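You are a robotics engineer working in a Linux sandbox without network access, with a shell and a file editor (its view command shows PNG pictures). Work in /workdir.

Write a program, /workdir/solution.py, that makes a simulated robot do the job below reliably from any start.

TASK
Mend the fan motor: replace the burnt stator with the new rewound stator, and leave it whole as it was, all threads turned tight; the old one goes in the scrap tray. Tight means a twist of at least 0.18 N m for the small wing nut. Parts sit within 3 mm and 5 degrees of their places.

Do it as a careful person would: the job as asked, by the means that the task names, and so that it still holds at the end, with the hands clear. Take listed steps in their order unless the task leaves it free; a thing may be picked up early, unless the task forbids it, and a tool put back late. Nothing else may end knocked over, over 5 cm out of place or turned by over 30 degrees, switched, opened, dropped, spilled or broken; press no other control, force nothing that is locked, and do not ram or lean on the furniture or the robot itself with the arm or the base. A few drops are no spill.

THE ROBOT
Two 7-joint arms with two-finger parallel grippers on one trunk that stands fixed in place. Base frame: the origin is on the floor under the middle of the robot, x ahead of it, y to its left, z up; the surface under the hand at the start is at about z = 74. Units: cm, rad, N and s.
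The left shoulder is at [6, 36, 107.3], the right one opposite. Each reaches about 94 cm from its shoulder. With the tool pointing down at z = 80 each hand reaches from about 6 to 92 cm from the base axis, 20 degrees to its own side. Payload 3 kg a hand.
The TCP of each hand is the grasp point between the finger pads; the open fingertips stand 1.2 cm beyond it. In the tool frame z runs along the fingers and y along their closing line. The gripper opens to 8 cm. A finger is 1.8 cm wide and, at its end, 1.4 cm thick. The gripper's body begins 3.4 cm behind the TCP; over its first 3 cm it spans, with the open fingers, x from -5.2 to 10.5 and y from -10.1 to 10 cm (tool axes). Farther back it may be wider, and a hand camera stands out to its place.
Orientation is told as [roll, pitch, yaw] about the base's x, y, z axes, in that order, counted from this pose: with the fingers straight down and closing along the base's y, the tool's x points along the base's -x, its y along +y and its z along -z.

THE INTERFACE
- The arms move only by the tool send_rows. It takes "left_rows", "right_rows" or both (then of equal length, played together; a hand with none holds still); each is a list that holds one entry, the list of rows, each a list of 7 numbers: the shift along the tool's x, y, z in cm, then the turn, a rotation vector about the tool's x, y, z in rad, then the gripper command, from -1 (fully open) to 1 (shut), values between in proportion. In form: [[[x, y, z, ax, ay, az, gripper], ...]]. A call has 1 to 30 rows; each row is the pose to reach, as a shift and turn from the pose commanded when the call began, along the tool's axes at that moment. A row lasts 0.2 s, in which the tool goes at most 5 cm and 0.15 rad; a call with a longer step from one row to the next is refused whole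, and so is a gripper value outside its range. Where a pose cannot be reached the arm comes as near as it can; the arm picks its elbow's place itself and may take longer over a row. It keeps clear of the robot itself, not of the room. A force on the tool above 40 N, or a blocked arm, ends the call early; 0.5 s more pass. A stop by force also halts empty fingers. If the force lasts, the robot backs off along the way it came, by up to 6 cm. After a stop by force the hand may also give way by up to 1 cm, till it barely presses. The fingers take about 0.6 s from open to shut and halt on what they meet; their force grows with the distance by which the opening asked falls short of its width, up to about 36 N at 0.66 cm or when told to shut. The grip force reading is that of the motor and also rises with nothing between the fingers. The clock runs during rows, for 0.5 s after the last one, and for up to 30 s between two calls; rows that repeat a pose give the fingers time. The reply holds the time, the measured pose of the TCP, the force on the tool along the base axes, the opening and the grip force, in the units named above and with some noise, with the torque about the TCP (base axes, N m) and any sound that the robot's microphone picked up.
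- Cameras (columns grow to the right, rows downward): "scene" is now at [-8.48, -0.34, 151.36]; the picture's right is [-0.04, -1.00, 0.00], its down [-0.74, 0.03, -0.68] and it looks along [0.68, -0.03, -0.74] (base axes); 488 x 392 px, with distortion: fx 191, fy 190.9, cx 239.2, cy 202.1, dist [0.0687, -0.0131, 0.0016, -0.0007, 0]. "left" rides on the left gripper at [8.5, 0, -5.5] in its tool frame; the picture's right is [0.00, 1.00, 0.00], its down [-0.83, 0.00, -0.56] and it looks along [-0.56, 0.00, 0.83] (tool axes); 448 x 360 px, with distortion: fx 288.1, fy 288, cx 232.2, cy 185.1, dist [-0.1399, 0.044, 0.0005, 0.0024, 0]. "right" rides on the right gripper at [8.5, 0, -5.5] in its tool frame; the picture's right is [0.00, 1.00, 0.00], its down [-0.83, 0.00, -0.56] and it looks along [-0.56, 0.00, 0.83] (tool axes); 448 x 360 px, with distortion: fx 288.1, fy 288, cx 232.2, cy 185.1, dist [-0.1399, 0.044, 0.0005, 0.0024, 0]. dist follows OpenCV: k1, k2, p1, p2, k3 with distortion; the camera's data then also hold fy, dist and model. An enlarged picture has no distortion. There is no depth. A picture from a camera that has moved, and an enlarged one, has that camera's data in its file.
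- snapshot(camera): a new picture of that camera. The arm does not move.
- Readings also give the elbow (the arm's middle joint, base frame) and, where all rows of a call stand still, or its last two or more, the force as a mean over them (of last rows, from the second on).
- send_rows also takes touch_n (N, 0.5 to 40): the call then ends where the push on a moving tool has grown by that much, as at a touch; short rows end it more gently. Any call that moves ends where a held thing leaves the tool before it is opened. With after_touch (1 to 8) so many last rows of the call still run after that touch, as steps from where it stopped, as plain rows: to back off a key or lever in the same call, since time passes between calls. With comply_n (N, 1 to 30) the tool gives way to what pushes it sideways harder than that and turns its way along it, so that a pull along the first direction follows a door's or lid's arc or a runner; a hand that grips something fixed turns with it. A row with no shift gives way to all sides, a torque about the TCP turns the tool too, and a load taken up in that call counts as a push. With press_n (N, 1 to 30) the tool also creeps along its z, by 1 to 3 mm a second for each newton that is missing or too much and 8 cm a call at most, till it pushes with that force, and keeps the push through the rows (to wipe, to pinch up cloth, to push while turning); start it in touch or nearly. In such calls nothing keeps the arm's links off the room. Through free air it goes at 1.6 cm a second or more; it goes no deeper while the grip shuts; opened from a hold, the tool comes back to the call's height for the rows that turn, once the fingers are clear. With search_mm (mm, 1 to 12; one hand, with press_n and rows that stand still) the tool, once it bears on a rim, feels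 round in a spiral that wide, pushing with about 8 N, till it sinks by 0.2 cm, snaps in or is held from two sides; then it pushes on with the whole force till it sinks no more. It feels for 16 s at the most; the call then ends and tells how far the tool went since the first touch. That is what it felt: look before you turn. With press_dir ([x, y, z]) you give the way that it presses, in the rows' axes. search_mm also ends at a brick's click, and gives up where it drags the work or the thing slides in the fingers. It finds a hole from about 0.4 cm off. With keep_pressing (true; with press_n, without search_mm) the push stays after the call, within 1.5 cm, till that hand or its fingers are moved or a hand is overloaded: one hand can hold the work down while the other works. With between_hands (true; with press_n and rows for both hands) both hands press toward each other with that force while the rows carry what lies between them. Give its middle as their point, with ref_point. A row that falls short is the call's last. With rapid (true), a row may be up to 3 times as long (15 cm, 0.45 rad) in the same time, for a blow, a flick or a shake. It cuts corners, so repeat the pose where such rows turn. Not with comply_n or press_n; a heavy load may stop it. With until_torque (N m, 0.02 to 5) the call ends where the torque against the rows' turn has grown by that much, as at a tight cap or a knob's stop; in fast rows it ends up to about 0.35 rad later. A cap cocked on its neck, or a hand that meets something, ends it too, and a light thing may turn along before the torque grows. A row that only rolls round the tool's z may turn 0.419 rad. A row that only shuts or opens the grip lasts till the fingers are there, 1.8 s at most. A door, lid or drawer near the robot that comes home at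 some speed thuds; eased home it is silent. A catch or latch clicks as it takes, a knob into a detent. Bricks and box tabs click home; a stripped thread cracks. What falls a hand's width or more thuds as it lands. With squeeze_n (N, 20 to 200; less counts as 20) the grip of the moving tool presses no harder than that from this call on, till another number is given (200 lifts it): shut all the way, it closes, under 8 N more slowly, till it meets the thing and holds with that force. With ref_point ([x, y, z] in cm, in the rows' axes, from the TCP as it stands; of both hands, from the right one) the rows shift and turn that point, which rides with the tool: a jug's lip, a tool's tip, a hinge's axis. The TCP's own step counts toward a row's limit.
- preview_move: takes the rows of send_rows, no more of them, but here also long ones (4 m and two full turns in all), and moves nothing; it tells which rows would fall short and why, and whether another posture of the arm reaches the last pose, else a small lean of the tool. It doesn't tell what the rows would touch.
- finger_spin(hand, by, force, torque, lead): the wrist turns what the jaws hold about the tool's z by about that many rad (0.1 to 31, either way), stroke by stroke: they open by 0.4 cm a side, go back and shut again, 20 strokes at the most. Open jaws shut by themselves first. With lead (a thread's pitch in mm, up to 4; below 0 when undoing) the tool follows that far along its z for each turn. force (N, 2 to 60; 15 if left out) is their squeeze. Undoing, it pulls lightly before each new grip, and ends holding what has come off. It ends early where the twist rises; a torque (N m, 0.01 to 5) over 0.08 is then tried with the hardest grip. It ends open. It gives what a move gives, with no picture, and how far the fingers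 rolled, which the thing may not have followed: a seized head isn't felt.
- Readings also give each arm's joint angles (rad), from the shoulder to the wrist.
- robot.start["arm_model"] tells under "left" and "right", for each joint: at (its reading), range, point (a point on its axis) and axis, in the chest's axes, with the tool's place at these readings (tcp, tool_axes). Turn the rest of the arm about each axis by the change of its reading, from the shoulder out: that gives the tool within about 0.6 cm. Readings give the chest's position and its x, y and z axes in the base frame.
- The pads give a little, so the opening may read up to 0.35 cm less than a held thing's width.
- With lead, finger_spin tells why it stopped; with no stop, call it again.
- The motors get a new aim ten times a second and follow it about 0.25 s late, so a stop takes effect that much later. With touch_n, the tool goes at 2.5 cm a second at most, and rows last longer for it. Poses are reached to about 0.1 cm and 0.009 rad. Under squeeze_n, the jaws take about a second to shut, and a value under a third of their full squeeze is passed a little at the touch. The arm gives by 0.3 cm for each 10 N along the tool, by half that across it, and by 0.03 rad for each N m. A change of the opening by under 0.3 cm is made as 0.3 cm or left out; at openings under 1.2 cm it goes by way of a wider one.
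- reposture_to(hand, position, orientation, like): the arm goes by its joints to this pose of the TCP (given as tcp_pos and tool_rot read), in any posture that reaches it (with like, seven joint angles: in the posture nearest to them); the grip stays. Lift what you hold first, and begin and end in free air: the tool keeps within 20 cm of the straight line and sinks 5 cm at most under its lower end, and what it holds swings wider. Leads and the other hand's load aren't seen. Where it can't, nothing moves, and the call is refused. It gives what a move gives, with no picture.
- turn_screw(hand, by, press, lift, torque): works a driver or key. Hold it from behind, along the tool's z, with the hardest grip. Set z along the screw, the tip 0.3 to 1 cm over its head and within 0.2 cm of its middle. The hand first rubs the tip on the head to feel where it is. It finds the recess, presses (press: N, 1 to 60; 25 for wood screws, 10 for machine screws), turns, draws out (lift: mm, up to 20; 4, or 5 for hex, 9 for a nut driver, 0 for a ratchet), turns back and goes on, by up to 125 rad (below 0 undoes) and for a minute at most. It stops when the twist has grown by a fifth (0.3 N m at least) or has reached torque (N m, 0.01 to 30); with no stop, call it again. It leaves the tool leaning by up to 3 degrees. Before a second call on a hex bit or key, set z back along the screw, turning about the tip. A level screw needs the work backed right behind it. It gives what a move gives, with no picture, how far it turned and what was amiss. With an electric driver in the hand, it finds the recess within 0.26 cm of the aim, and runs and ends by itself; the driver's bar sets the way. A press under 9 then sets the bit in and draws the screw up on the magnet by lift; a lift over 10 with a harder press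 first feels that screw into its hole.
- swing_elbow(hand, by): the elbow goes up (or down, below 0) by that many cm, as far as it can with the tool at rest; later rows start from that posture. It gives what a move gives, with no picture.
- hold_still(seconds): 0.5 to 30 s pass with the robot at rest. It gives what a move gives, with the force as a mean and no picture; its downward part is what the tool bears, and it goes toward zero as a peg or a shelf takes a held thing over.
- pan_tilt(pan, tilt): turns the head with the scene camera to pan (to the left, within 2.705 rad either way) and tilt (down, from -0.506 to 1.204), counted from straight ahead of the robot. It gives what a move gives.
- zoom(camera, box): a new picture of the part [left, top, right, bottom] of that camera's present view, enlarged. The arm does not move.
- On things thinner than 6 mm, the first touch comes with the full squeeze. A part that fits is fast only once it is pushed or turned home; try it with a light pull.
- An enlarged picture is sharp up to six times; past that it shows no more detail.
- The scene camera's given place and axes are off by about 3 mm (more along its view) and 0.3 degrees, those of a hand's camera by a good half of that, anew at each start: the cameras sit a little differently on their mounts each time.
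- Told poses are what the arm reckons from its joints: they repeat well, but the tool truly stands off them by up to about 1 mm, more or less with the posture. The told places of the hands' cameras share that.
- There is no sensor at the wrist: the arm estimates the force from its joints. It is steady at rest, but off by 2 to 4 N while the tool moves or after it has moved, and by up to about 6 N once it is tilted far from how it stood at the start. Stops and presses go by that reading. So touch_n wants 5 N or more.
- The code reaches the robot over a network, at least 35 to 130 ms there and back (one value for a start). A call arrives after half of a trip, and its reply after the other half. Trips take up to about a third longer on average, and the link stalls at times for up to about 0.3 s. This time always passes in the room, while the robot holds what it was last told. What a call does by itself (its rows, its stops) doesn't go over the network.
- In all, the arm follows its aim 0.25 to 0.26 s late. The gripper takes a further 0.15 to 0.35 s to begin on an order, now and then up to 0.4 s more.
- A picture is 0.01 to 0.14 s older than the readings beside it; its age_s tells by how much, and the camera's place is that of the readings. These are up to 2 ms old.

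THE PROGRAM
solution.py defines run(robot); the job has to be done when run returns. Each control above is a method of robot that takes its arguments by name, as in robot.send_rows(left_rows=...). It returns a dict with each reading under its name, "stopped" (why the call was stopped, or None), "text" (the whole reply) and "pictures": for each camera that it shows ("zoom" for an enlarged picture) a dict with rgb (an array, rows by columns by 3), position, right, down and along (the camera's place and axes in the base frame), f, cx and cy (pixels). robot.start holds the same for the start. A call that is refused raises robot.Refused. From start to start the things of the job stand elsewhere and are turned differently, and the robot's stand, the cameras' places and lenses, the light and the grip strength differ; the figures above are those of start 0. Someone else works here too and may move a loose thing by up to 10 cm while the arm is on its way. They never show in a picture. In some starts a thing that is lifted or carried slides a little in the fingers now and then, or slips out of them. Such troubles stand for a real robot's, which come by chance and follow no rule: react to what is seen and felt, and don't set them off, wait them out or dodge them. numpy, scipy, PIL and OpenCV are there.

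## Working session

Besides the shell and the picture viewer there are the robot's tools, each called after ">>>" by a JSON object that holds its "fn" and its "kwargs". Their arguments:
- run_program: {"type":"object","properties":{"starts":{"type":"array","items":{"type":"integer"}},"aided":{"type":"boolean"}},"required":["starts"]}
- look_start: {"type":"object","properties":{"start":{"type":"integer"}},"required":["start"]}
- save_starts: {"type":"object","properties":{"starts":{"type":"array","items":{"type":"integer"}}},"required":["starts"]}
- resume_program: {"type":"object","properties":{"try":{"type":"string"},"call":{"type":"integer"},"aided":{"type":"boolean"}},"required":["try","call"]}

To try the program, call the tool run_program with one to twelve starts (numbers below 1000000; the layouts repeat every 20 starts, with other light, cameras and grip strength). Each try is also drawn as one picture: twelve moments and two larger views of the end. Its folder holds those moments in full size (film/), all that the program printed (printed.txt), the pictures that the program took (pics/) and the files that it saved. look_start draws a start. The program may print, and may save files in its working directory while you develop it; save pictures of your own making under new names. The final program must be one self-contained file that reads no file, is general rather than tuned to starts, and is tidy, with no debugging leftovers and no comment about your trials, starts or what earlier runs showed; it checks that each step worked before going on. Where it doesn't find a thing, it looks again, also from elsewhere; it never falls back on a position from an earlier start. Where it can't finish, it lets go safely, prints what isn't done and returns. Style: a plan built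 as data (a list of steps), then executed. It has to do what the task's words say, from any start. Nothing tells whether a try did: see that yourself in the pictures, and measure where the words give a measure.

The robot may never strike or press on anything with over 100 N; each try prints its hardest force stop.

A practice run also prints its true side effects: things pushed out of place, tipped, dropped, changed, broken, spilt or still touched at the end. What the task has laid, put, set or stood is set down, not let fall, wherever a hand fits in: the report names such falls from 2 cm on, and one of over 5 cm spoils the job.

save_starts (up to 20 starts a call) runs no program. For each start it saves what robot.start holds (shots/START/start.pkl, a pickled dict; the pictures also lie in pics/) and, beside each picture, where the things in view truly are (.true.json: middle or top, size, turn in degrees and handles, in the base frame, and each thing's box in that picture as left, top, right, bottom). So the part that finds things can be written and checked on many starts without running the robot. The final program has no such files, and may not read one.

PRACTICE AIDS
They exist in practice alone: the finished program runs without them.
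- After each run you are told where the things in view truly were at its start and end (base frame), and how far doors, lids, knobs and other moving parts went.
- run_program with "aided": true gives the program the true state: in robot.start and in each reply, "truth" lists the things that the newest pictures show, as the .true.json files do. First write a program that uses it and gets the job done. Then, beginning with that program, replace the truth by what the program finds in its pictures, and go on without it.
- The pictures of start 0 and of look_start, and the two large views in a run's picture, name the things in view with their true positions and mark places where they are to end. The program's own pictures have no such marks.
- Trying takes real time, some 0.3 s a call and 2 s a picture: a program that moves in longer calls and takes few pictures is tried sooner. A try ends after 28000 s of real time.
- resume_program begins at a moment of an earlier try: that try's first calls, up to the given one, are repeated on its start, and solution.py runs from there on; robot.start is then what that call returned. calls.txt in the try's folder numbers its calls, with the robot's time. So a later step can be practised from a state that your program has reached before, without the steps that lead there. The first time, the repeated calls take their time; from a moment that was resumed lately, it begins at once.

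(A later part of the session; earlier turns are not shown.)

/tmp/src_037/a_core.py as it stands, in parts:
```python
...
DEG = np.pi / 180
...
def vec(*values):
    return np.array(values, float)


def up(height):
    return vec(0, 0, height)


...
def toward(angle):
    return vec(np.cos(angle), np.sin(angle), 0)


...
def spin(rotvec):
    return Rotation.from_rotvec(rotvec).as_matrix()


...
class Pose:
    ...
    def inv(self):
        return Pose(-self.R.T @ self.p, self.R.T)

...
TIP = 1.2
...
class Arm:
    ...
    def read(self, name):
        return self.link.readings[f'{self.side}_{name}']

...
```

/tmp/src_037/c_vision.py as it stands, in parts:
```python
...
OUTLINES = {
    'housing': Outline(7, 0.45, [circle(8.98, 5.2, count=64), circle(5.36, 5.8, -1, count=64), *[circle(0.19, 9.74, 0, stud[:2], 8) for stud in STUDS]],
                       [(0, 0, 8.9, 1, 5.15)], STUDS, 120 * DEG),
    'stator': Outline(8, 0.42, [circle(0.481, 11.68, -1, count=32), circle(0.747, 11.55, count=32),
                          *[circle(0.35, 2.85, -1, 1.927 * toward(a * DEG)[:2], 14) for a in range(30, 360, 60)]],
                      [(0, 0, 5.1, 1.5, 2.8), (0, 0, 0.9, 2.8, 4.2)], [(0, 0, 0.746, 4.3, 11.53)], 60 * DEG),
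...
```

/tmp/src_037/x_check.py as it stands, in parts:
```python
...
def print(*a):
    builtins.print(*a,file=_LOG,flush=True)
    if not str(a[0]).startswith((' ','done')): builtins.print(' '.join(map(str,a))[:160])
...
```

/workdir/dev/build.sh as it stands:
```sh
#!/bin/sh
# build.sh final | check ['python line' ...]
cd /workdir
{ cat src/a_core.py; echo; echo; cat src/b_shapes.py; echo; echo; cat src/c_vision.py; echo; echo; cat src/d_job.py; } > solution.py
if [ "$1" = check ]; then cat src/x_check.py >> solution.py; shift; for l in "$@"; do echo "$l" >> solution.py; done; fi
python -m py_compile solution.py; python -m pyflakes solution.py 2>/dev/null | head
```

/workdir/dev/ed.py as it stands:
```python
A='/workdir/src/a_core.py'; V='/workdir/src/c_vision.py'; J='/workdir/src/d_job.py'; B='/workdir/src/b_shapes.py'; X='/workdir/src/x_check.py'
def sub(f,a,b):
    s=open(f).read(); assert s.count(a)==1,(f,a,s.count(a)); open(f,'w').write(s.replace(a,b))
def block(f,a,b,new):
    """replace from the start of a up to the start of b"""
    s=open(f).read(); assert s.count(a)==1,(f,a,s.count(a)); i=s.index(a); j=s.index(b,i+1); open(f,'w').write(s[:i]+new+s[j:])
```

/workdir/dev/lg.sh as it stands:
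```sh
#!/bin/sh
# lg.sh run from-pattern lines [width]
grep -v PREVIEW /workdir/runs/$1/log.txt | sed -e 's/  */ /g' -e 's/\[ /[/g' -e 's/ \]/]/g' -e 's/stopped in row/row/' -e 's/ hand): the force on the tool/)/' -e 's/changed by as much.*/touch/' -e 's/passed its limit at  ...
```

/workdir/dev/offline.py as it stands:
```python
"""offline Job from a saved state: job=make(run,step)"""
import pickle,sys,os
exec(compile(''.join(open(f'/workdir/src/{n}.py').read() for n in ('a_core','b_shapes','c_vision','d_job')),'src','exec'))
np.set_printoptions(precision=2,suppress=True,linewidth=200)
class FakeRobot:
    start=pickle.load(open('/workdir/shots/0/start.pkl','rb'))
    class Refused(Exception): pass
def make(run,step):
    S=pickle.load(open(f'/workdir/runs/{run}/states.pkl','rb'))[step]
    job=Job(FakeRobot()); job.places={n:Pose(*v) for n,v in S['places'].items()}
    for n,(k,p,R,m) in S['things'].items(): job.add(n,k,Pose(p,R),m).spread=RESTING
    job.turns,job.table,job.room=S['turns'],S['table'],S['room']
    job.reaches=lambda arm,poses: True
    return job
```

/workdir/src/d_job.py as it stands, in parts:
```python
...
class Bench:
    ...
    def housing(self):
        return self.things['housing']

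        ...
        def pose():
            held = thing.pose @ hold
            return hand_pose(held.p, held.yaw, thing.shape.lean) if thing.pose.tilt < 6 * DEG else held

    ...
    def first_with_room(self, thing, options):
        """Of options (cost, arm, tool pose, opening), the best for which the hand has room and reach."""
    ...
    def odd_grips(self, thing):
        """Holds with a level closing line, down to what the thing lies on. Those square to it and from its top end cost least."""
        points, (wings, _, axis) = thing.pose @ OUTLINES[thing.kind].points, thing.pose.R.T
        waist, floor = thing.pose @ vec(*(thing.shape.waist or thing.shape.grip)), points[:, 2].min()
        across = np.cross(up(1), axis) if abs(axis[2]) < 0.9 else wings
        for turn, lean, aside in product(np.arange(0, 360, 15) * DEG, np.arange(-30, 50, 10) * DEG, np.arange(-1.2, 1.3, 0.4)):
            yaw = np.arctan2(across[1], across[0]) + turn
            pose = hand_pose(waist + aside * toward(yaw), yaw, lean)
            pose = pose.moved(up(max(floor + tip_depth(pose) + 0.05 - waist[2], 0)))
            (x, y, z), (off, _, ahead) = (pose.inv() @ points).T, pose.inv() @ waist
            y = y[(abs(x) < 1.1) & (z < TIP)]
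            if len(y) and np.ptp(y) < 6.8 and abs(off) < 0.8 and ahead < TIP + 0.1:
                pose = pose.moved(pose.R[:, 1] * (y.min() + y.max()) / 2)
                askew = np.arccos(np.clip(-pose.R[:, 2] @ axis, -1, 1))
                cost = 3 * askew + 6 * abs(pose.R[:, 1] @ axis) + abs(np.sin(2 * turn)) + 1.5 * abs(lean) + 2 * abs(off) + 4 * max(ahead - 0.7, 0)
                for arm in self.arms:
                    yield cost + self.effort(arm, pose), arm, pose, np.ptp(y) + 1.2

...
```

```bash
cd /workdir && cat > /tmp/e1.py <<'E'
exec(open('/workdir/dev/ed.py').read())
sub(J,'np.arange(-1.2, 1.3, 0.4)):','np.arange(-2, 2.1, 0.4)):')
sub(J,'''            y = y[(abs(x) < 1.1) & (z < TIP)]
            if len(y) and np.ptp(y) < 6.8 and abs(off) < 0.8 and ahead < TIP + 0.1:
''','''            y, between_pads = y[(abs(x) < 1.1) & (z < TIP)], (abs(x) < 0.7) & (z < TIP - 0.2)
            if between_pads.mean() > 0.08 and np.ptp(y) < 6.8:
''')
sub(J,'''1.5 * abs(lean) + 2 * abs(off) + 4 * max(ahead - 0.7, 0)
''','''1.5 * abs(lean) + 3 * abs(off) + 4 * max(ahead - 0.7, 0)
''')
E
python /tmp/e1.py; dev/build.sh check; cat > /tmp/t3.py <<'E'
exec(open('/workdir/dev/offline.py').read())
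import time
def show(job,th):
    t0=time.time()
    try:
        a,p,o=job.first_with_room(th,job.odd_grips(th)); return f"{a.side[0]} lean {round(np.arcsin(p.R[2,0])/DEG)} open {o:.1f} waist {p.inv()@th.pose@vec(*th.shape.waist)} {time.time()-t0:.1f}s"
    except Trouble as e: return 'NO'
for run in ('036_start70','036_start67'):
  job=make(run,10); job.things['cover'].mounted=True; del job.things['rewound stator']
  for name,tilts in (('second nut',[0,92,118,180]),('capacitor',[0,90,-90,180])):
    th=job.things[name]; th.mounted=False; rng=np.random.default_rng(1); out=[]; keep=th.pose
    for i in range(24):
        tilt=tilts[i%4]; R=spin(up(rng.uniform(0,7)))@spin((tilt*DEG,0,0)); a,gap=rng.uniform(0,6.28),rng.uniform(0,0.8); pts=OUTLINES[th.kind].points@R.T
        p=job.housing.pose.p+toward(a)*(9+gap-(pts@toward(a)).min())
        th.pose=Pose(p-up(pts[:,2].min()),R); s=show(job,th)
        if s=='NO' or i<4: print(name,tilt,round(a/DEG),round(gap,1),s)
    th.pose=keep
E
python /tmp/t3.py
```

```text
second nut 0 342 0.1 NO
second nut 92 112 0.3 l lean 30 open 4.6 waist [0.59 0.   1.38] 0.4s
second nut 118 147 0.4 l lean -20 open 2.8 waist [ 0.   -0.55  1.18] 0.3s
second nut 180 271 0.4 r lean 40 open 4.6 waist [-0.05  0.    1.3 ] 0.2s
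second nut 0 3 0.5 NO
capacitor 0 342 0.1 l lean 20 open 3.9 waist [-0. -0. -0.] 0.3s
capacitor 90 112 0.3 l lean -30 open 7.7 waist [-0.26  1.59  0.36] 0.3s
capacitor -90 147 0.4 l lean -30 open 4.1 waist [-1.3  -0.2   0.96] 0.3s
capacitor 180 271 0.4 r lean 40 open 6.6 waist [-0.13  1.36  0.16] 0.2s
second nut 0 342 0.1 l lean 30 open 1.5 waist [1.56 0.   1.29] 1.2s
second nut 92 112 0.3 NO
second nut 118 147 0.4 l lean -20 open 2.8 waist [ 0.   -0.55  1.18] 0.3s
second nut 180 271 0.4 r lean 40 open 4.6 waist [-0.05  0.    1.3 ] 0.2s
second nut 0 3 0.5 NO
capacitor 0 342 0.1 l lean 20 open 3.9 waist [ 0.  0. -0.] 0.3s
capacitor 90 112 0.3 NO
capacitor -90 147 0.4 NO
capacitor 180 271 0.4 r lean 40 open 6.6 waist [-0.13  1.36  0.16] 0.2s
capacitor -90 94 0.6 NO
```

```bash
cd /workdir && dev/build.sh check 'LIMIT=2600' && df -h /workdir | tail -1
```

```text
/dev/vda        252G  6.2G   75G   8% /
```

>>> {"fn": "run_program", "kwargs": {"starts": [52,53,54,55,56,57,58,59,80,81,82,83], "aided": true}}

```text
start 52: the program ran to its end; ended at 1340 s after 976 calls; force stops 1, the hardest at 40 N; side effects: none; picture: runs/038_start52/film.png
truly, at the start (base frame, cm): rewound stator middle [48.9, 17.4, 79.8], turned 15.0 degrees; top cover middle [54.4, 0.0, 81.7], turned -90.0 degrees; clip-on capacitor middle [52.6, -1.5, 86.8], turned -120.0 degrees; small wing nut middle [61.5, 0.0, 83.4], turned -90.0 degrees; small wing nut middle [49.5, 6.9, 83.4], turned -90.0 degrees; small wing nut middle [49.5, -6.9, 83.4], turned -90.0 degrees; burnt stator middle [53.5, 0.0, 82.8], turned -90.0 degrees; scrap top [58.5, -32.0, 74.4], turned -90.0 degrees; scrap tray middle [58.5, -32.0, 75.5], turned -90.0 degrees; motor housing middle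 [53.5, 0.0, 80.0], turned -90.0 degrees; stator rest block middle [58.5, 30.0, 75.3], turned -90.0 degrees; motor leaflet middle [80.2, 4.1, 87.3], turned -87.0 degrees
truly, at the end (base frame, cm): rewound stator middle [53.2, -0.3, 82.8], turned 13.0 degrees; top cover middle [54.2, -0.3, 81.7], turned -93.0 degrees; clip-on capacitor middle [52.3, -1.8, 86.8], turned -123.0 degrees; small wing nut middle [61.2, -0.8, 83.4], turned 6.0 degrees; small wing nut middle [49.7, 6.9, 83.4], turned 109.0 degrees; burnt stator middle [58.5, -32.1, 80.2], turned 46.0 degrees; scrap top [58.5, -32.0, 74.4], turned -90.0 degrees; scrap tray middle [58.5, -32.0, 75.5], turned -90.0 degrees; stator rest block middle [58.5, 30.0, 75.3], turned -90.0 degrees
take off thrust ring: the right arm stopped: stopped in row 1 (right hand): the force on the tool passed its limit at 40 N (the readings are from
push on bearing: the bearing slipped in the fingers
tighten second nut: the left arm fell short by 1.2 cm and 1 degrees

start 53: the program ran to its end; ended at 1344 s after 989 calls; force stops 0; side effects: none; picture: runs/038_start53/film.png
truly, at the start (base frame, cm): rewound stator middle [46.8, 28.0, 81.7], turned -86.0 degrees; top cover middle [54.4, 0.0, 81.7], turned -90.0 degrees; clip-on capacitor middle [52.6, -1.5, 86.8], turned -120.0 degrees; small wing nut middle [61.5, 0.0, 83.4], turned -90.0 degrees; small wing nut middle [49.5, 6.9, 83.4], turned -90.0 degrees; small wing nut middle [49.5, -6.9, 83.4], turned -90.0 degrees; burnt stator middle [53.5, 0.0, 82.8], turned -90.0 degrees; scrap top [58.5, -32.0, 74.4], turned -90.0 degrees; stator rest block middle [46.8, 28.0, 75.3], turned -86.0 degrees; motor housing middle [53.5, 0.0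, 80.0], turned -90.0 degrees; scrap tray middle [58.5, -32.0, 75.5], turned -90.0 degrees; motor leaflet middle [82.7, -1.5, 87.3], turned -79.0 degrees
truly, at the end (base frame, cm): rewound stator middle [53.4, 0.1, 82.8], turned -92.0 degrees; top cover middle [54.4, 0.0, 81.7], turned -92.0 degrees; clip-on capacitor middle [52.5, -1.4, 86.8], turned -122.0 degrees; small wing nut middle [61.4, -0.3, 83.4], turned -12.0 degrees; small wing nut middle [49.7, 7.2, 83.4], turned 125.0 degrees; burnt stator middle [58.8, -31.9, 80.2], turned -174.0 degrees; scrap top [58.7, -31.8, 74.4], turned -92.0 degrees; stator rest block middle [46.8, 28.0, 75.3], turned -86.0 degrees; scrap tray middle [58.7, -31.8, 75.5], turned -92.0 degrees
fit thrust ring: the thrust ring is no longer under the hand
fit thrust ring: the fingers met something at the thrust ring

start 54: the program ran to its end; ended at 1256 s after 967 calls; force stops 0; side effects: none; picture: runs/038_start54/film.png
truly, at the start (base frame, cm): rewound stator middle [66.6, 11.9, 79.8], turned -105.0 degrees; top cover middle [59.4, -5.0, 81.7], turned -90.0 degrees; clip-on capacitor middle [57.6, -6.5, 86.8], turned -120.0 degrees; small wing nut middle [66.5, -5.0, 83.4], turned -90.0 degrees; small wing nut middle [54.5, 1.9, 83.4], turned -90.0 degrees; small wing nut middle [54.5, -11.9, 83.4], turned -90.0 degrees; burnt stator middle [58.5, -5.0, 82.8], turned -90.0 degrees; scrap top [63.5, -37.0, 74.4], turned -90.0 degrees; stator rest block middle [63.5, 25.0, 75.3], turned -90.0 degrees; scrap tray middle [63.5, -37.0, 75.5], turned -90.0 degrees; motor housing middle [58.5, -5.0, 80.0], turned -90.0 degrees; motor leaflet middle [89.4, 3.7, 87.3], turned -93.0 degrees
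truly, at the end (base frame, cm): rewound stator middle [58.3, -4.7, 82.8], turned -112.0 degrees; top cover middle [59.3, -4.9, 81.7], turned -96.0 degrees; clip-on capacitor middle [57.3, -6.1, 86.8], turned -126.0 degrees; small wing nut middle [66.3, -5.6, 83.4], turned -7.0 degrees; small wing nut middle [55.1, 2.6, 83.4], turned 103.0 degrees; small wing nut middle [53.6, -11.2, 83.4], turned 46.0 degrees; burnt stator middle [63.5, -37.2, 80.2], turned 135.0 degrees; scrap top [63.5, -37.0, 74.4], turned -90.0 degrees; scrap tray middle [63.5, -37.0, 75.5], turned -90.0 degrees; stator rest block middle [63.5, 25.0, 75.3], turned -90.0 degrees

start 55: the program ran to its end; ended at 1232 s after 942 calls; force stops 1, the hardest at 40 N; side effects: none; picture: runs/038_start55/film.png
truly, at the start (base frame, cm): rewound stator middle [49.9, 18.6, 79.8], turned -49.0 degrees; top cover middle [59.4, 0.0, 81.7], turned -90.0 degrees; clip-on capacitor middle [57.6, -1.5, 86.8], turned -120.0 degrees; small wing nut middle [66.5, 0.0, 83.4], turned -90.0 degrees; small wing nut middle [54.5, 6.9, 83.4], turned -90.0 degrees; small wing nut middle [54.5, -6.9, 83.4], turned -90.0 degrees; burnt stator middle [58.5, 0.0, 82.8], turned -90.0 degrees; scrap top [63.5, -32.0, 74.4], turned -90.0 degrees; stator rest block middle [63.5, 30.0, 75.3], turned -90.0 degrees; scrap tray middle [63.5, -32.0, 75.5], turned -90.0 degrees; motor housing middle [58.5, 0.0, 80.0], turned -90.0 degrees
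truly, at the end (base frame, cm): rewound stator middle [58.4, 0.3, 82.8], turned -46.0 degrees; top cover middle [59.4, 0.3, 81.7], turned -89.0 degrees; clip-on capacitor middle [49.2, 35.4, 76.6], turned -91.0 degrees; small wing nut middle [69.1, -16.2, 74.9], turned 0.0 degrees; small wing nut middle [54.3, 7.2, 83.4], turned -167.0 degrees; burnt stator middle [63.5, -32.0, 80.2], turned 34.0 degrees; scrap tray middle [63.5, -32.0, 75.5], turned -90.0 degrees; motor leaflet middle [89.7, -0.7, 87.3], turned -91.0 degrees; motor housing middle [58.4, 0.3, 80.0], turned -89.0 degrees; stator rest block middle [63.5, 30.0, 75.3], turned -90.0 degrees
unscrew third nut: the third nut slipped in the fingers
screw on second nut: the second nut slipped in the fingers
solution.py:1849: RuntimeWarning: invalid value encountered in arccos
  if any_width: print(f"  ODD {thing.name} tilt {thing.pose.tilt/DEG:.0f} lean {np.arcsin(pose.R[2,0])/DEG:.0f} askew {np.arccos(-pose.R[:,2]@thing.pose.R[:,2])/DEG:.0f} line {abs(thing.pose.R.T@pose.R[:,1])} w={arm.width}")
screw on first nut: no hand has room to move the first nut
ABORT ^^^^^^
cv2.error: OpenCV(4.12.0) /io/opencv/modules/imgproc/src/resize.cpp:4211: error: (-215:Assertion failed) inv_scale_x > 0 in function 'resize'

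start 56: the program ran to its end; ended at 1267 s after 966 calls; force stops 1, the hardest at 41 N; side effects: none; picture: runs/038_start56/film.png
truly, at the start (base frame, cm): rewound stator middle [57.5, 21.5, 79.8], turned 177.0 degrees; top cover middle [44.5, 5.0, 81.7], turned -90.0 degrees; clip-on capacitor middle [42.6, 3.5, 86.8], turned -120.0 degrees; small wing nut middle [51.5, 5.0, 83.4], turned -90.0 degrees; small wing nut middle [39.5, 11.9, 83.4], turned -90.0 degrees; small wing nut middle [39.5, -1.9, 83.4], turned -90.0 degrees; burnt stator middle [43.5, 5.0, 82.8], turned -90.0 degrees; scrap top [48.5, -27.0, 74.4], turned -90.0 degrees; scrap tray middle [48.5, -27.0, 75.5], turned -90.0 degrees; stator rest block middle [48.5, 35.0, 75.3], turned -90.0 degrees; motor housing middle [43.5, 5.0, 80.0], turned -90.0 degrees; motor leaflet middle [75.6, 11.5, 87.3], turned -86.0 degrees
truly, at the end (base frame, cm): rewound stator middle [43.3, 5.1, 82.8], turned 178.0 degrees; top cover middle [44.2, 5.0, 81.7], turned -92.0 degrees; clip-on capacitor middle [42.4, 3.6, 86.8], turned -122.0 degrees; small wing nut middle [51.3, 4.7, 83.4], turned -6.0 degrees; small wing nut middle [39.6, 12.1, 83.4], turned 117.0 degrees; small wing nut middle [39.0, -1.7, 83.4], turned 57.0 degrees; burnt stator middle [48.2, -27.3, 80.2], turned -26.0 degrees; scrap top [48.5, -27.0, 74.4], turned -90.0 degrees; stator rest block middle [48.5, 35.0, 75.3], turned -90.0 degrees; scrap tray middle [48.5, -27.0, 75.5], turned -90.0 degrees; motor housing middle [43.3, 5.1, 80.0], turned -92.0 degrees
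slacken third nut: the right arm stopped: stopped in row 4 (right hand): the force on the tool passed its limit at 41 N (the readings are from
fit cover: the cover is no longer under the hand

start 57: the program ran to its end; ended at 1291 s after 912 calls; force stops 0; side effects: none; picture: runs/038_start57/film.png
truly, at the start (base frame, cm): rewound stator middle [44.5, 16.0, 79.8], turned 26.0 degrees; top cover middle [54.4, -5.0, 81.7], turned -90.0 degrees; clip-on capacitor middle [52.6, -6.5, 86.8], turned -120.0 degrees; small wing nut middle [61.5, -5.0, 83.4], turned -90.0 degrees; small wing nut middle [49.5, 1.9, 83.4], turned -90.0 degrees; small wing nut middle [49.5, -11.9, 83.4], turned -90.0 degrees; burnt stator middle [53.5, -5.0, 82.8], turned -90.0 degrees; scrap top [58.5, -37.0, 74.4], turned -90.0 degrees; stator rest block middle [58.5, 25.0, 75.3], turned -90.0 degrees; scrap tray middle [58.5, -37.0, 75.5], turned -90.0 degrees; motor housing middle [53.5, -5.0, 80.0], turned -90.0 degrees; motor leaflet middle [83.4, -6.5, 87.3], turned -93.0 degrees
truly, at the end (base frame, cm): rewound stator middle [53.5, -4.9, 82.8], turned 31.0 degrees; top cover middle [54.5, -4.9, 81.7], turned -90.0 degrees; clip-on capacitor middle [52.7, -6.4, 86.8], turned -118.0 degrees; small wing nut middle [61.5, -4.9, 83.4], turned -2.0 degrees; small wing nut middle [49.6, 2.1, 83.4], turned 65.0 degrees; small wing nut middle [49.5, -11.8, 83.4], turned 51.0 degrees; burnt stator middle [58.6, -37.3, 80.2], turned -174.0 degrees; scrap top [58.5, -37.0, 74.4], turned -90.0 degrees; scrap tray middle [58.5, -37.0, 75.5], turned -90.0 degrees; stator rest block middle [58.5, 25.0, 75.3], turned -90.0 degrees

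start 58: the program ran to its end; ended at 1263 s after 914 calls; force stops 0; side effects: none; picture: runs/038_start58/film.png
truly, at the start (base frame, cm): rewound stator middle [64.9, 7.2, 79.8], turned 164.0 degrees; top cover middle [54.4, -10.0, 81.7], turned -90.0 degrees; clip-on capacitor middle [52.6, -11.5, 86.8], turned -120.0 degrees; small wing nut middle [61.5, -10.0, 83.4], turned -90.0 degrees; small wing nut middle [49.5, -3.1, 83.4], turned -90.0 degrees; small wing nut middle [49.5, -16.9, 83.4], turned -90.0 degrees; burnt stator middle [53.5, -10.0, 82.8], turned -90.0 degrees; scrap top [58.5, -42.0, 74.4], turned -90.0 degrees; stator rest block middle [58.5, 20.0, 75.3], turned -90.0 degrees; motor housing middle [53.5, -10.0, 80.0], turned -90.0 degrees; scrap tray middle [58.5, -42.0, 75.5], turned -90.0 degrees; motor leaflet middle [85.1, -13.4, 87.3], turned -89.0 degrees
truly, at the end (base frame, cm): rewound stator middle [53.4, -9.8, 82.8], turned 163.0 degrees; top cover middle [54.3, -9.8, 81.7], turned -93.0 degrees; clip-on capacitor middle [52.4, -11.3, 86.8], turned -123.0 degrees; small wing nut middle [61.4, -10.2, 83.4], turned -5.0 degrees; small wing nut middle [49.0, -16.5, 83.4], turned 55.0 degrees; burnt stator middle [58.7, -42.0, 80.2], turned -144.0 degrees; scrap top [58.5, -42.0, 74.4], turned -90.0 degrees; scrap tray middle [58.5, -42.0, 75.5], turned -90.0 degrees; stator rest block middle [58.5, 20.0, 75.3], turned -90.0 degrees; motor housing middle [53.4, -9.8, 80.0], turned -93.0 degrees
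scrap burnt stator: the burnt stator slipped in the fingers
fit cover: the cover slipped in the fingers
fit cover: the cover slipped in the fingers

start 59: the program ran to its end; ended at 1282 s after 979 calls; force stops 0; side effects: none; picture: runs/038_start59/film.png
truly, at the start (base frame, cm): rewound stator middle [44.2, 16.5, 79.8], turned 175.0 degrees; top cover middle [44.4, 0.0, 81.7], turned -90.0 degrees; clip-on capacitor middle [42.6, -1.5, 86.8], turned -120.0 degrees; small wing nut middle [51.5, 0.0, 83.4], turned -90.0 degrees; burnt stator middle [43.5, 0.0, 82.8], turned -90.0 degrees; scrap top [48.5, -32.0, 74.4], turned -90.0 degrees; scrap tray middle [48.5, -32.0, 75.5], turned -90.0 degrees; stator rest block middle [48.5, 30.0, 75.3], turned -90.0 degrees; motor leaflet middle [74.4, 6.6, 87.3], turned -94.0 degrees; motor housing middle [43.5, 0.0, 80.0], turned -90.0 degrees
truly, at the end (base frame, cm): rewound stator middle [43.5, 0.1, 82.8], turned -176.0 degrees; top cover middle [44.4, 0.1, 81.7], turned -93.0 degrees; clip-on capacitor middle [42.6, -1.4, 86.8], turned -122.0 degrees; small wing nut middle [51.5, -0.2, 83.4], turned -2.0 degrees; small wing nut middle [39.8, 7.2, 83.4], turned 119.0 degrees; burnt stator middle [48.5, -32.0, 80.2], turned -117.0 degrees; scrap top [48.5, -32.0, 74.4], turned -90.0 degrees; stator rest block middle [48.5, 30.0, 75.3], turned -90.0 degrees; scrap tray middle [48.5, -32.0, 75.5], turned -90.0 degrees
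fit cover: the cover is no longer under the hand

start 80: the program ran to its end; ended at 1358 s after 1007 calls; force stops 0; side effects: none; picture: runs/038_start80/film.png
truly, at the start (base frame, cm): rewound stator middle [66.0, 24.3, 81.7], turned -101.0 degrees; top cover middle [49.4, -5.0, 81.7], turned -90.0 degrees; clip-on capacitor middle [47.6, -6.5, 86.8], turned -120.0 degrees; small wing nut middle [56.5, -5.0, 83.4], turned -90.0 degrees; small wing nut middle [44.5, 1.9, 83.4], turned -90.0 degrees; small wing nut middle [44.5, -11.9, 83.4], turned -90.0 degrees; burnt stator middle [48.5, -5.0, 82.8], turned -90.0 degrees; scrap top [53.5, -37.0, 74.4], turned -90.0 degrees; scrap tray middle [53.5, -37.0, 75.5], turned -90.0 degrees; motor leaflet middle [75.1, -11.4, 87.3], turned -85.0 degrees; motor housing middle [48.5, -5.0, 80.0], turned -90.0 degrees; stator rest block middle [66.0, 24.3, 75.3], turned -101.0 degrees
truly, at the end (base frame, cm): rewound stator middle [48.7, -4.9, 82.8], turned -96.0 degrees; top cover middle [49.6, -5.0, 81.7], turned -97.0 degrees; clip-on capacitor middle [47.6, -6.3, 86.8], turned -126.0 degrees; small wing nut middle [56.6, -5.9, 83.4], turned 171.0 degrees; small wing nut middle [45.6, 2.5, 83.4], turned 104.0 degrees; burnt stator middle [53.7, -37.0, 80.2], turned -173.0 degrees; scrap top [53.5, -37.0, 74.4], turned -90.0 degrees; scrap tray middle [53.5, -37.0, 75.5], turned -90.0 degrees; stator rest block middle [66.0, 24.3, 75.3], turned -101.0 degrees; motor housing middle [48.7, -4.9, 80.0], turned -97.0 degrees

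start 81: the program ran to its end; ended at 1322 s after 1021 calls; force stops 0; side effects: none; picture: runs/038_start81/film.png
truly, at the start (base frame, cm): rewound stator middle [40.8, 31.5, 79.8], turned -179.0 degrees; top cover middle [49.4, 10.0, 81.7], turned -90.0 degrees; clip-on capacitor middle [47.6, 8.5, 86.8], turned -120.0 degrees; small wing nut middle [56.5, 10.0, 83.4], turned -90.0 degrees; small wing nut middle [44.5, 16.9, 83.4], turned -90.0 degrees; small wing nut middle [44.5, 3.1, 83.4], turned -90.0 degrees; burnt stator middle [48.5, 10.0, 82.8], turned -90.0 degrees; scrap top [53.5, -22.0, 74.4], turned -90.0 degrees; stator rest block middle [53.5, 40.0, 75.3], turned -90.0 degrees; scrap tray middle [53.5, -22.0, 75.5], turned -90.0 degrees; motor housing middle [48.5, 10.0, 80.0], turned -90.0 degrees; motor leaflet middle [79.1, 0.7, 87.3], turned -99.0 degrees
truly, at the end (base frame, cm): rewound stator middle [48.2, 10.3, 82.8], turned -178.0 degrees; top cover middle [49.2, 10.2, 81.7], turned -91.0 degrees; clip-on capacitor middle [47.3, 8.8, 86.8], turned -122.0 degrees; small wing nut middle [56.2, 10.0, 83.4], turned -3.0 degrees; small wing nut middle [44.5, 17.3, 83.4], turned 115.0 degrees; burnt stator middle [53.5, -22.0, 80.2], turned -34.0 degrees; scrap top [53.5, -22.0, 74.4], turned -90.0 degrees; stator rest block middle [53.5, 40.0, 75.3], turned -90.0 degrees; scrap tray middle [53.5, -22.0, 75.5], turned -90.0 degrees; motor housing middle [48.2, 10.3, 80.0], turned -92.0 degrees

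start 82: the program ran to its end; ended at 1194 s after 896 calls; force stops 0; side effects: none; picture: runs/038_start82/film.png
truly, at the start (base frame, cm): rewound stator middle [46.8, 30.9, 81.7], turned -105.0 degrees; top cover middle [54.5, 5.0, 81.7], turned -90.0 degrees; clip-on capacitor middle [52.6, 3.5, 86.8], turned -120.0 degrees; small wing nut middle [61.5, 5.0, 83.4], turned -90.0 degrees; small wing nut middle [49.5, 11.9, 83.4], turned -90.0 degrees; small wing nut middle [49.5, -1.9, 83.4], turned -90.0 degrees; burnt stator middle [53.5, 5.0, 82.8], turned -90.0 degrees; scrap top [58.5, -27.0, 74.4], turned -90.0 degrees; stator rest block middle [46.8, 30.9, 75.3], turned -105.0 degrees; motor housing middle [53.5, 5.0, 80.0], turned -90.0 degrees; scrap tray middle [58.5, -27.0, 75.5], turned -90.0 degrees; motor leaflet middle [82.8, 8.6, 87.3], turned -95.0 degrees
truly, at the end (base frame, cm): rewound stator middle [53.6, 5.1, 82.8], turned -108.0 degrees; top cover middle [54.5, 5.0, 81.7], turned -93.0 degrees; clip-on capacitor middle [52.6, 3.6, 86.8], turned -124.0 degrees; small wing nut middle [61.5, 4.5, 83.4], turned -10.0 degrees; small wing nut middle [50.0, 12.2, 83.4], turned 116.0 degrees; small wing nut middle [49.1, -1.6, 83.4], turned 44.0 degrees; burnt stator middle [58.6, -27.1, 80.2], turned 28.0 degrees; scrap top [58.5, -27.0, 74.4], turned -90.0 degrees; stator rest block middle [46.7, 30.9, 75.3], turned -105.0 degrees; scrap tray middle [58.5, -27.0, 75.5], turned -90.0 degrees

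start 83: the program ran to its end; ended at 1235 s after 945 calls; force stops 0; side effects: none; picture: runs/038_start83/film.png
truly, at the start (base frame, cm): rewound stator middle [61.0, 21.8, 81.7], turned -83.0 degrees; top cover middle [59.4, -5.0, 81.7], turned -90.0 degrees; clip-on capacitor middle [57.6, -6.5, 86.8], turned -120.0 degrees; small wing nut middle [66.5, -5.0, 83.4], turned -90.0 degrees; small wing nut middle [54.5, 1.9, 83.4], turned -90.0 degrees; small wing nut middle [54.5, -11.9, 83.4], turned -90.0 degrees; burnt stator middle [58.5, -5.0, 82.8], turned -90.0 degrees; scrap top [63.5, -37.0, 74.4], turned -90.0 degrees; stator rest block middle [61.0, 21.8, 75.3], turned -83.0 degrees; motor housing middle [58.5, -5.0, 80.0], turned -90.0 degrees; scrap tray middle [63.5, -37.0, 75.5], turned -90.0 degrees
truly, at the end (base frame, cm): rewound stator middle [58.5, -4.7, 82.8], turned -90.0 degrees; top cover middle [59.4, -4.7, 81.7], turned -90.0 degrees; clip-on capacitor middle [57.6, -6.2, 86.8], turned -120.0 degrees; small wing nut middle [66.5, -4.7, 83.4], turned 2.0 degrees; small wing nut middle [54.5, 2.2, 83.4], turned 113.0 degrees; small wing nut middle [54.5, -11.6, 83.4], turned 64.0 degrees; burnt stator middle [63.6, -37.0, 80.2], turned 119.0 degrees; scrap top [63.5, -37.0, 74.4], turned -90.0 degrees; scrap tray middle [63.5, -37.0, 75.5], turned -90.0 degrees; stator rest block middle [60.9, 21.8, 75.3], turned -83.0 degrees
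```

```bash
cd /workdir; for s in 52 53 54 55 56 57 58 59 80 81 82 83; do echo "$s $(grep -c '^done' runs/038_start$s/log.txt) $(grep -c BAD runs/038_start$s/log.txt)"; done | tr '\n' ';'; echo; dev/lg.sh 038_start55 'done: 23' 90 200
```

```text
52 35 22;53 35 21;54 35 23;55 25 45;56 35 22;57 35 20;58 35 21;59 35 34;80 35 18;81 35 26;82 35 18;83 35 22;
done: 23 fit cover t=717.3 calls=529
 choose second nut left yaw -88 -> [-4.15 6.84 83.14] yaw -114 0.0s
 #150 727.1 l nut ok 0.66 p=[66.07 17.47 74.] yaw -178 tilt 0.4 d=[0.01 0.01 0.02] w=4.62 ERR [-0.03 -0.13 -0.] yaw 0.1 tt 0
 #151 728.9 l nut ok 0.63 p=[66.07 17.51 74.03] yaw -178 tilt 0.5 d=[-0. 0.04 0.03] w=4.62 ERR [-0.03 -0.09 0.03] yaw 0.1 tt 0
 #152 736.8 l nut ok 0.64 p=[66.07 17.52 76.97] yaw -178 tilt 0.7 d=[0.01 -0.02 -0.04] w=3.3 ERR [-0.03 -0.08 -0.] yaw -0.4 tt 0
 SOUND 738.9 []
 738.9 l [] p=[58.13 10.64 87.11] yaw=-105.1 F=[2.3 -0.2 -3.5] w=0.0 row 7 (left hand): the held thing left the tool; the commanded pose is now the 
screw on second nut: the second nut slipped in the fingers
 #154 750.8 l spot nut ok 0.69 p=[60.1 12.4 74.03] yaw 170 tilt 2.1 d=[0.11 0.2 -0.] w=7.97 ERR [0. 0. 0.03] yaw 0.4 tt 0
 FOUND second nut rel=[1.74 12.14 -0.] r=12.3 tilt 0 mounted False
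 choose second nut NO WAY
 upright second nut left p=[60.1 12.4 75.42] yaw -100 lean -10 open 4.6 0.2s
 #155 761.7 l nut ok 0.63 p=[60.05 12.29 73.97] yaw 170 tilt 0.7 d=[-0.05 -0.12 -0.06] w=4.58 ERR [-0.05 -0.11 -0.03] yaw -0.0 tt 0
 upright second nut left p=[60.05 12.29 75.36] yaw -100 lean -10 open 4.6 0.2s
 770.9 l touch_n=6 p=[60.06 12.28 75.38] yaw=-99.8 F=[4.3 -2.1 -2.3] w=4.58 row 14 (left) touch
 ODD second nut tilt 0 lean -10 askew 10 line [1. 0. 0.] w=3.3
 #156 774.2 l nut ok 0.69 p=[60.08 12.32 76.96] yaw 169 tilt 0.5 d=[0.02 0.01 0.05] w=3.3 ERR [-0.02 -0.08 -0.02] yaw -1.4 tt 0
 upright second nut left p=[49.2 20.2 75.43] yaw -0 lean -5 open 4.8 0.0s
 783.3 l touch_n=6 p=[49.21 20.18 75.41] yaw=-0.2 F=[-0.8 -1.1 -0.2] w=3.3 row 13 (left) touch
 #158 786.8 l spot nut ok 0.57 p=[48.98 20.18 74.07] yaw 85 tilt 4.8 d=[-0.62 -0.02 0.03] w=8.0 ERR [-0.02 -0.02 0.07] yaw -5.0 tt 0
 FOUND second nut rel=[-9.38 19.92 0.03] r=22.0 tilt 0 mounted False
 choose second nut left yaw -5 -> [-4.15 6.84 83.14] yaw -114 0.0s
 #159 792.0 l nut ok 0.63 p=[49.02 20.15 74.01] yaw -91 tilt 0.7 d=[0.04 -0.03 -0.06] w=4.6 ERR [0.02 -0.05 0.01] yaw -0.7 tt 0
 #160 794.0 l nut ok 0.56 p=[49.08 20.16 74.01] yaw -90 tilt 0.6 d=[0.05 0.01 -0.] w=4.6 ERR [0.08 -0.04 0.01] yaw -0.1 tt 0
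 #161 800.9 l nut ok 0.59 p=[49.08 20.28 76.98] yaw -90 tilt 0.7 d=[0.04 0.02 -0.06] w=3.3 ERR [0.08 -0.02 -0.02] yaw -0.0 tt 0
 #162 806.4 l cover ok 0.78 p=[58.36 0.2 79.22] yaw 1 tilt 0.1 d=[0. -0.05 -0.02] w=3.3 ERR [-0.11 -0.08 0.02] yaw 0.2 tt 0
 #163 807.4 l stud ok 0.69 p=[54.19 7.09 82.53] yaw 1 tilt 0.0 d=[-0.02 0.05 -0.] w=3.3
 #164 811.3 l nut ok 0.61 p=[54.18 7.1 84.29] yaw 154 tilt 0.9 d=[0. -0. 0.] w=3.3 ERR [-0.02 -0.1 -0.01] yaw -0.5 tt 0
 #165 815.3 l nut ok 0.59 p=[54.2 7.06 84.33] yaw 156 tilt 1.3 d=[0.01 0.01 0.02] w=3.3 ERR [0. -0.04 0.03] yaw -1.0 tt 1
 #166 819.2 l nut ok 0.72 p=[54.18 7.11 83.12] yaw 157 tilt 0.2 d=[-0.02 0.04 0.01] w=4.6 ERR [-0.02 -0.09 0.02] yaw 0.2 tt 0
 #167 820.2 l cover ok 0.74 p=[58.36 0.21 79.23] yaw 1 tilt 0.1 d=[0. 0.01 -0.] w=4.6 ERR [-0.1 -0.07 0.03] yaw 0.1 tt 0
 #168 820.2 l nut ok 0.70 p=[54.18 7.06 83.07] yaw 157 tilt 0.1 d=[-0.05 0. -0.06] w=4.6 ERR [-0.02 -0.14 -0.03] yaw 0.2 tt 0
 #169 843.3 l cover ok 0.74 p=[58.35 0.3 79.22] yaw 2 tilt 0.2 d=[-0.02 0.09 -0.02] w=4.58 ERR [-0.12 0.03 0.01] yaw 0.6 tt 0
 #170 843.3 l nut ok 0.69 p=[54.24 7.21 82.56] yaw 179 tilt 0.1 d=[0.09 0.09 -0.03] w=4.58 ERR [-0.06 0.01 0.04] yaw 0.1 tt 0
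 WRENCH second nut 0.09 -25:0.08 -17:0.12 -9:0.07 -1:0.03 -23:0.23 -45:0.08 -66:0.06 -88:0.11 -110:0.21 -132:0.22 -154:0.11 10:0.13
done: 24 screw on second nut t=876.5 calls=646
 choose first nut NO WAY
 HOME left [0.3 -0.67 -0.41 2.73 -0.29 1.05 0.11]
 upright first nut right p=[68.82 -16.24 75.23] yaw 58 lean 0 open 2.5 0.2s
 #171 889.5 r nut ok 0.54 p=[68.76 -16.24 74.1] yaw 58 tilt 0.4 d=[-0.06 -0.01 0.11] w=4.5 ERR [-0.04 -0.14 0.1] yaw 0.1 tt 0
 upright first nut right p=[68.76 -16.24 75.35] yaw 58 lean 0 open 2.5 0.2s
 901.3 r touch_n=6 p=[68.8 -16.21 75.21] yaw=58.4 F=[-1.4 0.3 0.1] w=2.5 row 14 (right) touch
 ODD first nut tilt 0 lean -0 askew 0 line [0. 1. 0.] w=1.3
 #172 904.7 r nut ok 0.41 p=[68.8 -16.26 77.06] yaw 58 tilt 0.4 d=[0.03 0.03 -0.06] w=1.3 ERR [0. -0.06 0.04] yaw 0.5 tt 0
 #173 904.7 r nut ok 0.43 p=[69.04 -15.7 76.59] yaw 52 tilt 2.0 d=[0.27 0.59 -0.53] w=1.3 ERR [0.24 0.5 -0.41] yaw -6.4 tt 0 BAD
 #174 904.7 r nut ok 0.43 p=[68.84 -16.23 77.03] yaw 58 tilt 0.3 d=[0.07 0.06 -0.1] w=1.3 ERR [0.04 -0.03 0.03] yaw 0.3 tt 0
 upright first nut right p=[68.8 -16.2 75.24] yaw -0 lean 0 open 2.8 0.0s
 912.9 r touch_n=6 p=[68.76 -16.19 75.2] yaw=-0.0 F=[0.2 -0.6 0.] w=1.3 row 14 (right) touch
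 #176 916.8 r spot nut ok 0.62 p=[68.78 -16.19 74.03] yaw 0 tilt 1.1 d=[-0.42 0.01 -0.] w=7.97 ERR [-0.02 -0.09 0.03] yaw -0.7 tt 0
 FOUND first nut rel=[10.43 -16.49 -0.] r=19.5 tilt 0 mounted False
 choose first nut NO WAY
 upright first nut right p=[68.78 -16.19 75.28] yaw 0 lean 0 open 2.5 0.2s
 #177 923.4 r nut ok 0.64 p=[68.53 -16.17 74.33] yaw 1 tilt 0.6 d=[-0.25 0.02 0.29] w=4.58 ERR [-0.27 -0.07 0.33] yaw -0.3 tt 0
 upright first nut right p=[68.53 -16.17 75.58] yaw 1 lean 0 open 2.5 0.2s
 ODD first nut tilt 0 lean 0 askew nan line [0. 1. 0.] w=1.25
 #178 937.7 r nut ok 0.52 p=[68.77 -16.04 76.98] yaw -0 tilt 1.0 d=[0.21 0.09 -0.3] w=1.25 ERR [-0.03 -0.04 0.08] yaw -1.2 tt 0
 upright first nut right p=[68.8 -16.2 75.55] yaw -0 lean 0 open 2.8 0.0s
 942.1 r touch_n=6 p=[68.8 -16.19 75.56] yaw=-0.1 F=[0.5 -0.8 -0.5] w=1.25 row 13 (right) touch
 #180 945.8 r spot nut ok 0.56 p=[68.98 -16.18 74.04] yaw -0 tilt 3.3 d=[-0.22 0.02 0.] w=7.95 ERR [-0.12 -0.08 0.04] yaw -0.4 tt 0
 FOUND first nut rel=[10.63 -16.48 0.] r=19.6 tilt 0 mounted False
 choose first nut NO WAY
 upright first nut right p=[68.98 -16.18 75.29] yaw -0 lean 0 open 2.5 0.2s
 #181 952.0 r nut ok 0.61 p=[68.77 -16.16 74.32] yaw -0 tilt 0.4 d=[-0.21 0.02 0.29] w=4.55 ERR [-0.33 -0.06 0.32] yaw -0.1 tt 0 BAD
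 upright first nut right p=[68.77 -16.16 75.57] yaw -0 lean 0 open 2.5 0.2s
 ODD first nut tilt 0 lean 0 askew 0 line [0. 1. 0.] w=1.25
 #182 965.5 r nut ok 0.56 p=[68.95 -16.07 77.09] yaw -1 tilt 0.5 d=[0.23 0.09 -0.28] w=1.25 ERR [-0.05 -0.07 0.09] yaw -1.2 tt 0
 upright first nut right p=[68.8 -16.2 75.58] yaw -0 lean 0 open 2.8 0.0s
 969.9 r touch_n=6 p=[68.89 -16.25 75.58] yaw=-0.1 F=[-0.4 -0.1 0.2] w=1.25 row 13 (right) touch
 #184 973.9 r spot nut ok 0.56 p=[69.17 -16.22 74.04] yaw 179 tilt 4.0 d=[-0.43 -0.03 0.] w=8.0 ERR [-0.13 -0.02 0.04] yaw -0.7 tt 0
 FOUND first nut rel=[10.83 -16.53 0.] r=19.8 tilt 0 mounted False
 choose first nut NO WAY
 upright first nut right p=[69.17 -16.22 75.29] yaw -1 lean 0 open 2.5 0.2s
 #185 980.3 r nut ok 0.62 p=[68.95 -16.22 74.34] yaw -0 tilt 1.1 d=[-0.23 -0. 0.3] w=4.6 ERR [-0.35 -0.02 0.34] yaw -0.2 tt 0 BAD
 upright first nut right p=[68.95 -16.22 75.59] yaw -0 lean 0 open 2.5 0.2s
 ODD first nut tilt 0 lean 0 askew 0 line [0. 1. 0.] w=1.25
 #186 994.9 r nut ok 0.48 p=[69.15 -16.28 77.13] yaw -1 tilt 0.8 d=[0.23 -0.05 -0.27] w=1.25 ERR [-0.05 -0.08 0.1] yaw -1.2 tt 0
 upright first nut right p=[68.8 -16.2 75.55] yaw -0 lean 0 open 2.8 0.0s
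 999.5 r touch_n=6 p=[68.82 -16.16 75.55] yaw=-0.0 F=[-1.4 0.4 0.5] w=1.25 row 14 (right) touch
 #188 1003.5 r spot nut ok 0.53 p=[69.08 -16.16 74.] yaw -0 tilt 5.7 d=[-0.12 0.04 -0.04] w=8.0 ERR [-0.02 -0.06 -0.] yaw -0.0 tt 0
 #189 1003.5 r nut NONE 0.00 p=[66.35 0.41 83.19] yaw 1 tilt 0.0 d=[0. 0. 0.] w=8.0 ERR [12.05 -6.79 0.69] yaw -12.2 tt 0 BAD
 #190 1003.5 r spot nut ok 0.58 p=[69.04 -16.16 74.06] yaw -0 tilt 5.2 d=[0. 0. 0.02] w=8.0 ERR [-0.06 -0.06 0.06] yaw -0.1 tt 0
 FOUND first nut rel=[10.69 -16.46 0.02] r=19.6 tilt 0 mounted False
 choose first nut NO WAY
 upright first nut right p=[69.04 -16.16 75.31] yaw -0 lean 0 open 2.5 0.2s
 #191 1012.5 r nut ok 0.58 p=[68.85 -16.19 74.33] yaw 0 tilt 0.5 d=[-0.19 -0.03 0.27] w=4.6 ERR [-0.25 -0.09 0.33] yaw 0.0 tt 0
 upright first nut right p=[68.85 -16.19 75.58] yaw 0 lean 0 open 2.5 0.2s
 ODD first nut tilt 0 lean -0 askew 0 line [0. 1. 0.] w=1.25
 #192 1026.6 r nut ok 0.53 p=[69.07 -16.22 77.06] yaw -0 tilt 0.7 d=[0.15 -0.01 -0.29] w=1.25 ERR [-0.13 -0.02 0.06] yaw -0.4 tt 0
 upright first nut right p=[68.8 -16.2 75.55] yaw -0 lean 0 open 2.8 0.0s
 1031.0 r touch_n=6 p=[68.85 -16.16 75.56] yaw=-0.1 F=[-0.3 0.1 0.4] w=1.25 row 13 (right) touch
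```

```bash
cd /workdir && tail -32 runs/038_start55/log.txt | cut -c1-200 | grep -v '^    ' ; echo ------; dev/lg.sh 038_start52 'done: 12' 22 190; echo -----; dev/lg.sh 038_start56 'done: 7' 14 260
```

```text
  File "solution.py", line 1193, in set_right
  File "solution.py", line 1060, in look_down_on
  File "solution.py", line 932, in find
  File "solution.py", line 915, in sightings
  File "solution.py", line 1794, in g
  File "solution.py", line 757, in fit
  File "solution.py", line 1779, in locate
  File "solution.py", line 624, in locate
  File "solution.py", line 624, in <genexpr>
  File "solution.py", line 540, in __init__
cv2.error: OpenCV(4.12.0) /io/opencv/modules/imgproc/src/resize.cpp:4211: error: (-215:Assertion failed) inv_scale_x > 0 in function 'resize'


------
done: 12 take off cover t=356.5 calls=256
 choose thrust ring right yaw -90 -> [-9.89 -35.76 73.98] yaw -120 1.2s
 #73 363.5 r ring ok 0.74 p=[53.47 -0. 82.29] yaw 1 tilt 0.1 d=[-0.01 0.04 0.01] w=4.79 ERR [-0.03 -0. 0.01] yaw 0.0 tt 0
 #74 376.0 r ring ok 0.81 p=[53.53 0.02 89.38] yaw 1 tilt 3.1 d=[0.07 -0.02 -0.05] w=2.86 ERR [0.03 0.02 -0.07] yaw 0.0 tt 1
 choose thrust ring right yaw -90 -> [-9.89 -35.76 73.98] yaw -120 0.1s
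 #75 381.9 r ring ok 0.84 p=[43.63 -35.83 75.38] yaw -29 tilt 3.1 d=[0. -0. -0.01] w=2.86 ERR [0.03 -0.03 -0.07] yaw 0.0 tt 1
 384.9 r touch_n=6 p=[43.56 -35.83 75.57] yaw=-119.9 F=[-1. -2.2 -1.2] w=2.86 row 7 (right) touch
 386.0 r [] p=[43.65 -35.86 75.6] yaw=-119.9 F=[-0.1 -1. 0.3] w=4.77 row 1 (right) LIMIT 40 N
take off thrust ring: the right arm stopped: row 1 (right) LIMIT 40 N
done: 13 take off thrust ring t=388.4 calls=278
 #76 393.8 r housing ok 0.76 p=[53.43 0.04 74.04] yaw 1 tilt 0.1 d=[-0.06 0.08 0.06] w=7.96 ERR [-0.07 0.04 0.04] yaw 0.3 tt 0
 HOME right [-0.13 -0.62 0.01 2.74 0.01 1.01 -0.13]
 #77 403.9 l bearing ok 0.84 p=[53.51 -0.01 81.27] yaw 1 tilt 0.4 d=[0.08 -0.05 0.09] w=5.21 ERR [0.01 -0.01 0.1] yaw 0.0 tt 0
 #78 420.0 l bearing ok 0.81 p=[53.49 -0.12 81.74] yaw 1 tilt 0.0 d=[-0.01 -0.02 -0.03] w=3.39 ERR [-0.01 -0.02 -0.01] yaw 0.0 tt 1
 SLIDE Fp=[0.9 -0.2 -7.2] zp=82.84 hold=1.10 w=3.39
 #79 421.1 l bearing ok 0.80 p=[53.49 -0.11 81.72] yaw 1 tilt 0.1 d=[-0. 0. -0.02] w=3.39 ERR [-0.01 -0.01 -0.03] yaw 0.0 tt 1
 SLIDE Fp=[0. -0.8 -3.2] zp=82.84 hold=1.12 w=3.39
 #80 427.7 l bearing ok 0.84 p=[53.46 -0.06 82.25] yaw 1 tilt 0.2 d=[-0.01 -0.02 -0.02] w=3.38 ERR [-0.04 -0.06 -0.03] yaw 0.0 tt 2
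 SLIDE Fp=[0.3 0.6 -5.3] zp=83.38 hold=1.13 w=3.38
 #81 428.8 l bearing ok 0.84 p=[53.47 -0.05 82.3] yaw 1 tilt 0.1 d=[0. -0. 0.05] w=3.38 ERR [-0.03 -0.05 0.05] yaw 0.0 tt 2
 SLIDE Fp=[-0.1 -0.1 -2.9] zp=83.38 hold=1.08 w=3.38
 #82 435.4 l bearing ok 0.80 p=[53.54 -0.06 82.76] yaw 1 tilt 0.3 d=[0.01 -0. -0.11] w=3.38 ERR [-0.06 -0.06 -0.09] yaw 0.0 tt 1
-----
done: 7 slacken first nut t=121.1 calls=109
 HOME left [0.47 -0.72 -0.57 2.72 -0.41 1.09 0.22]
 #44 131.5 r cover ok 0.68 p=[43.49 5.12 79.28] yaw -0 tilt 0.3 d=[0.01 0.11 0.1] w=4.59 ERR [0. 0.12 0.08] yaw -0.1 tt 0
 #45 131.5 r nut ok 0.51 p=[39.44 -1.76 82.54] yaw -90 tilt 0.1 d=[-0.03 0.04 0.06] w=4.59 ERR [-0.06 0.14 0.04] yaw -0.1 tt 0
 159.7 r [] p=[39.38 -1.86 84.69] yaw=-11.0 F=[-3. -0.1 0.] w=0.56 row 4 (right) LIMIT 41 N
 WRENCH third nut 0.18 114:0.08 106:-0.09 98:0.10 89:0.05 122:-0.03 155:0.03
slacken third nut: the right arm stopped: row 4 (right) LIMIT 41 N
 #46 166.3 r cover ok 0.69 p=[43.47 5.14 79.28] yaw -0 tilt 0.3 d=[-0.02 0.03 0.1] w=4.65 ERR [-0.01 0.15 0.08] yaw -0.3 tt 0
 #47 166.3 r nut ok 0.61 p=[39.36 -1.76 82.64] yaw 163 tilt 0.1 d=[-0.08 0. 0.15] w=4.65 ERR [-0.04 0.14 0.14] yaw 0.0 tt 0
 WRENCH third nut 0.54 7:0.02 -0:0.06 -9:0.11 -17:0.07 43:-0.04 103:0.01
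done: 8 slacken third nut t=185.7 calls=156
 #48 191.5 r cover ok 0.80 p=[43.47 5.11 79.26] yaw -1 tilt 0.2 d=[0. -0.04 0.09] w=4.62 ERR [-0. 0.11 0.06] yaw -0.6 tt 0
 #49 191.5 r nut ok 0.54 p=[39.39 -1.81 82.55] yaw 98 tilt 0.0 d=[-0. -0.03 0.02] w=4.62 ERR [-0.01 0.09 0.05] yaw -0.2 tt 0
 #50 214.3 r cover ok 0.66 p=[43.48 5.09 79.27] yaw -0 tilt 0.3 d=[0.01 -0.01 0.09] w=4.59 ERR [0. 0.1 0.07] yaw -0.4 tt 0
```

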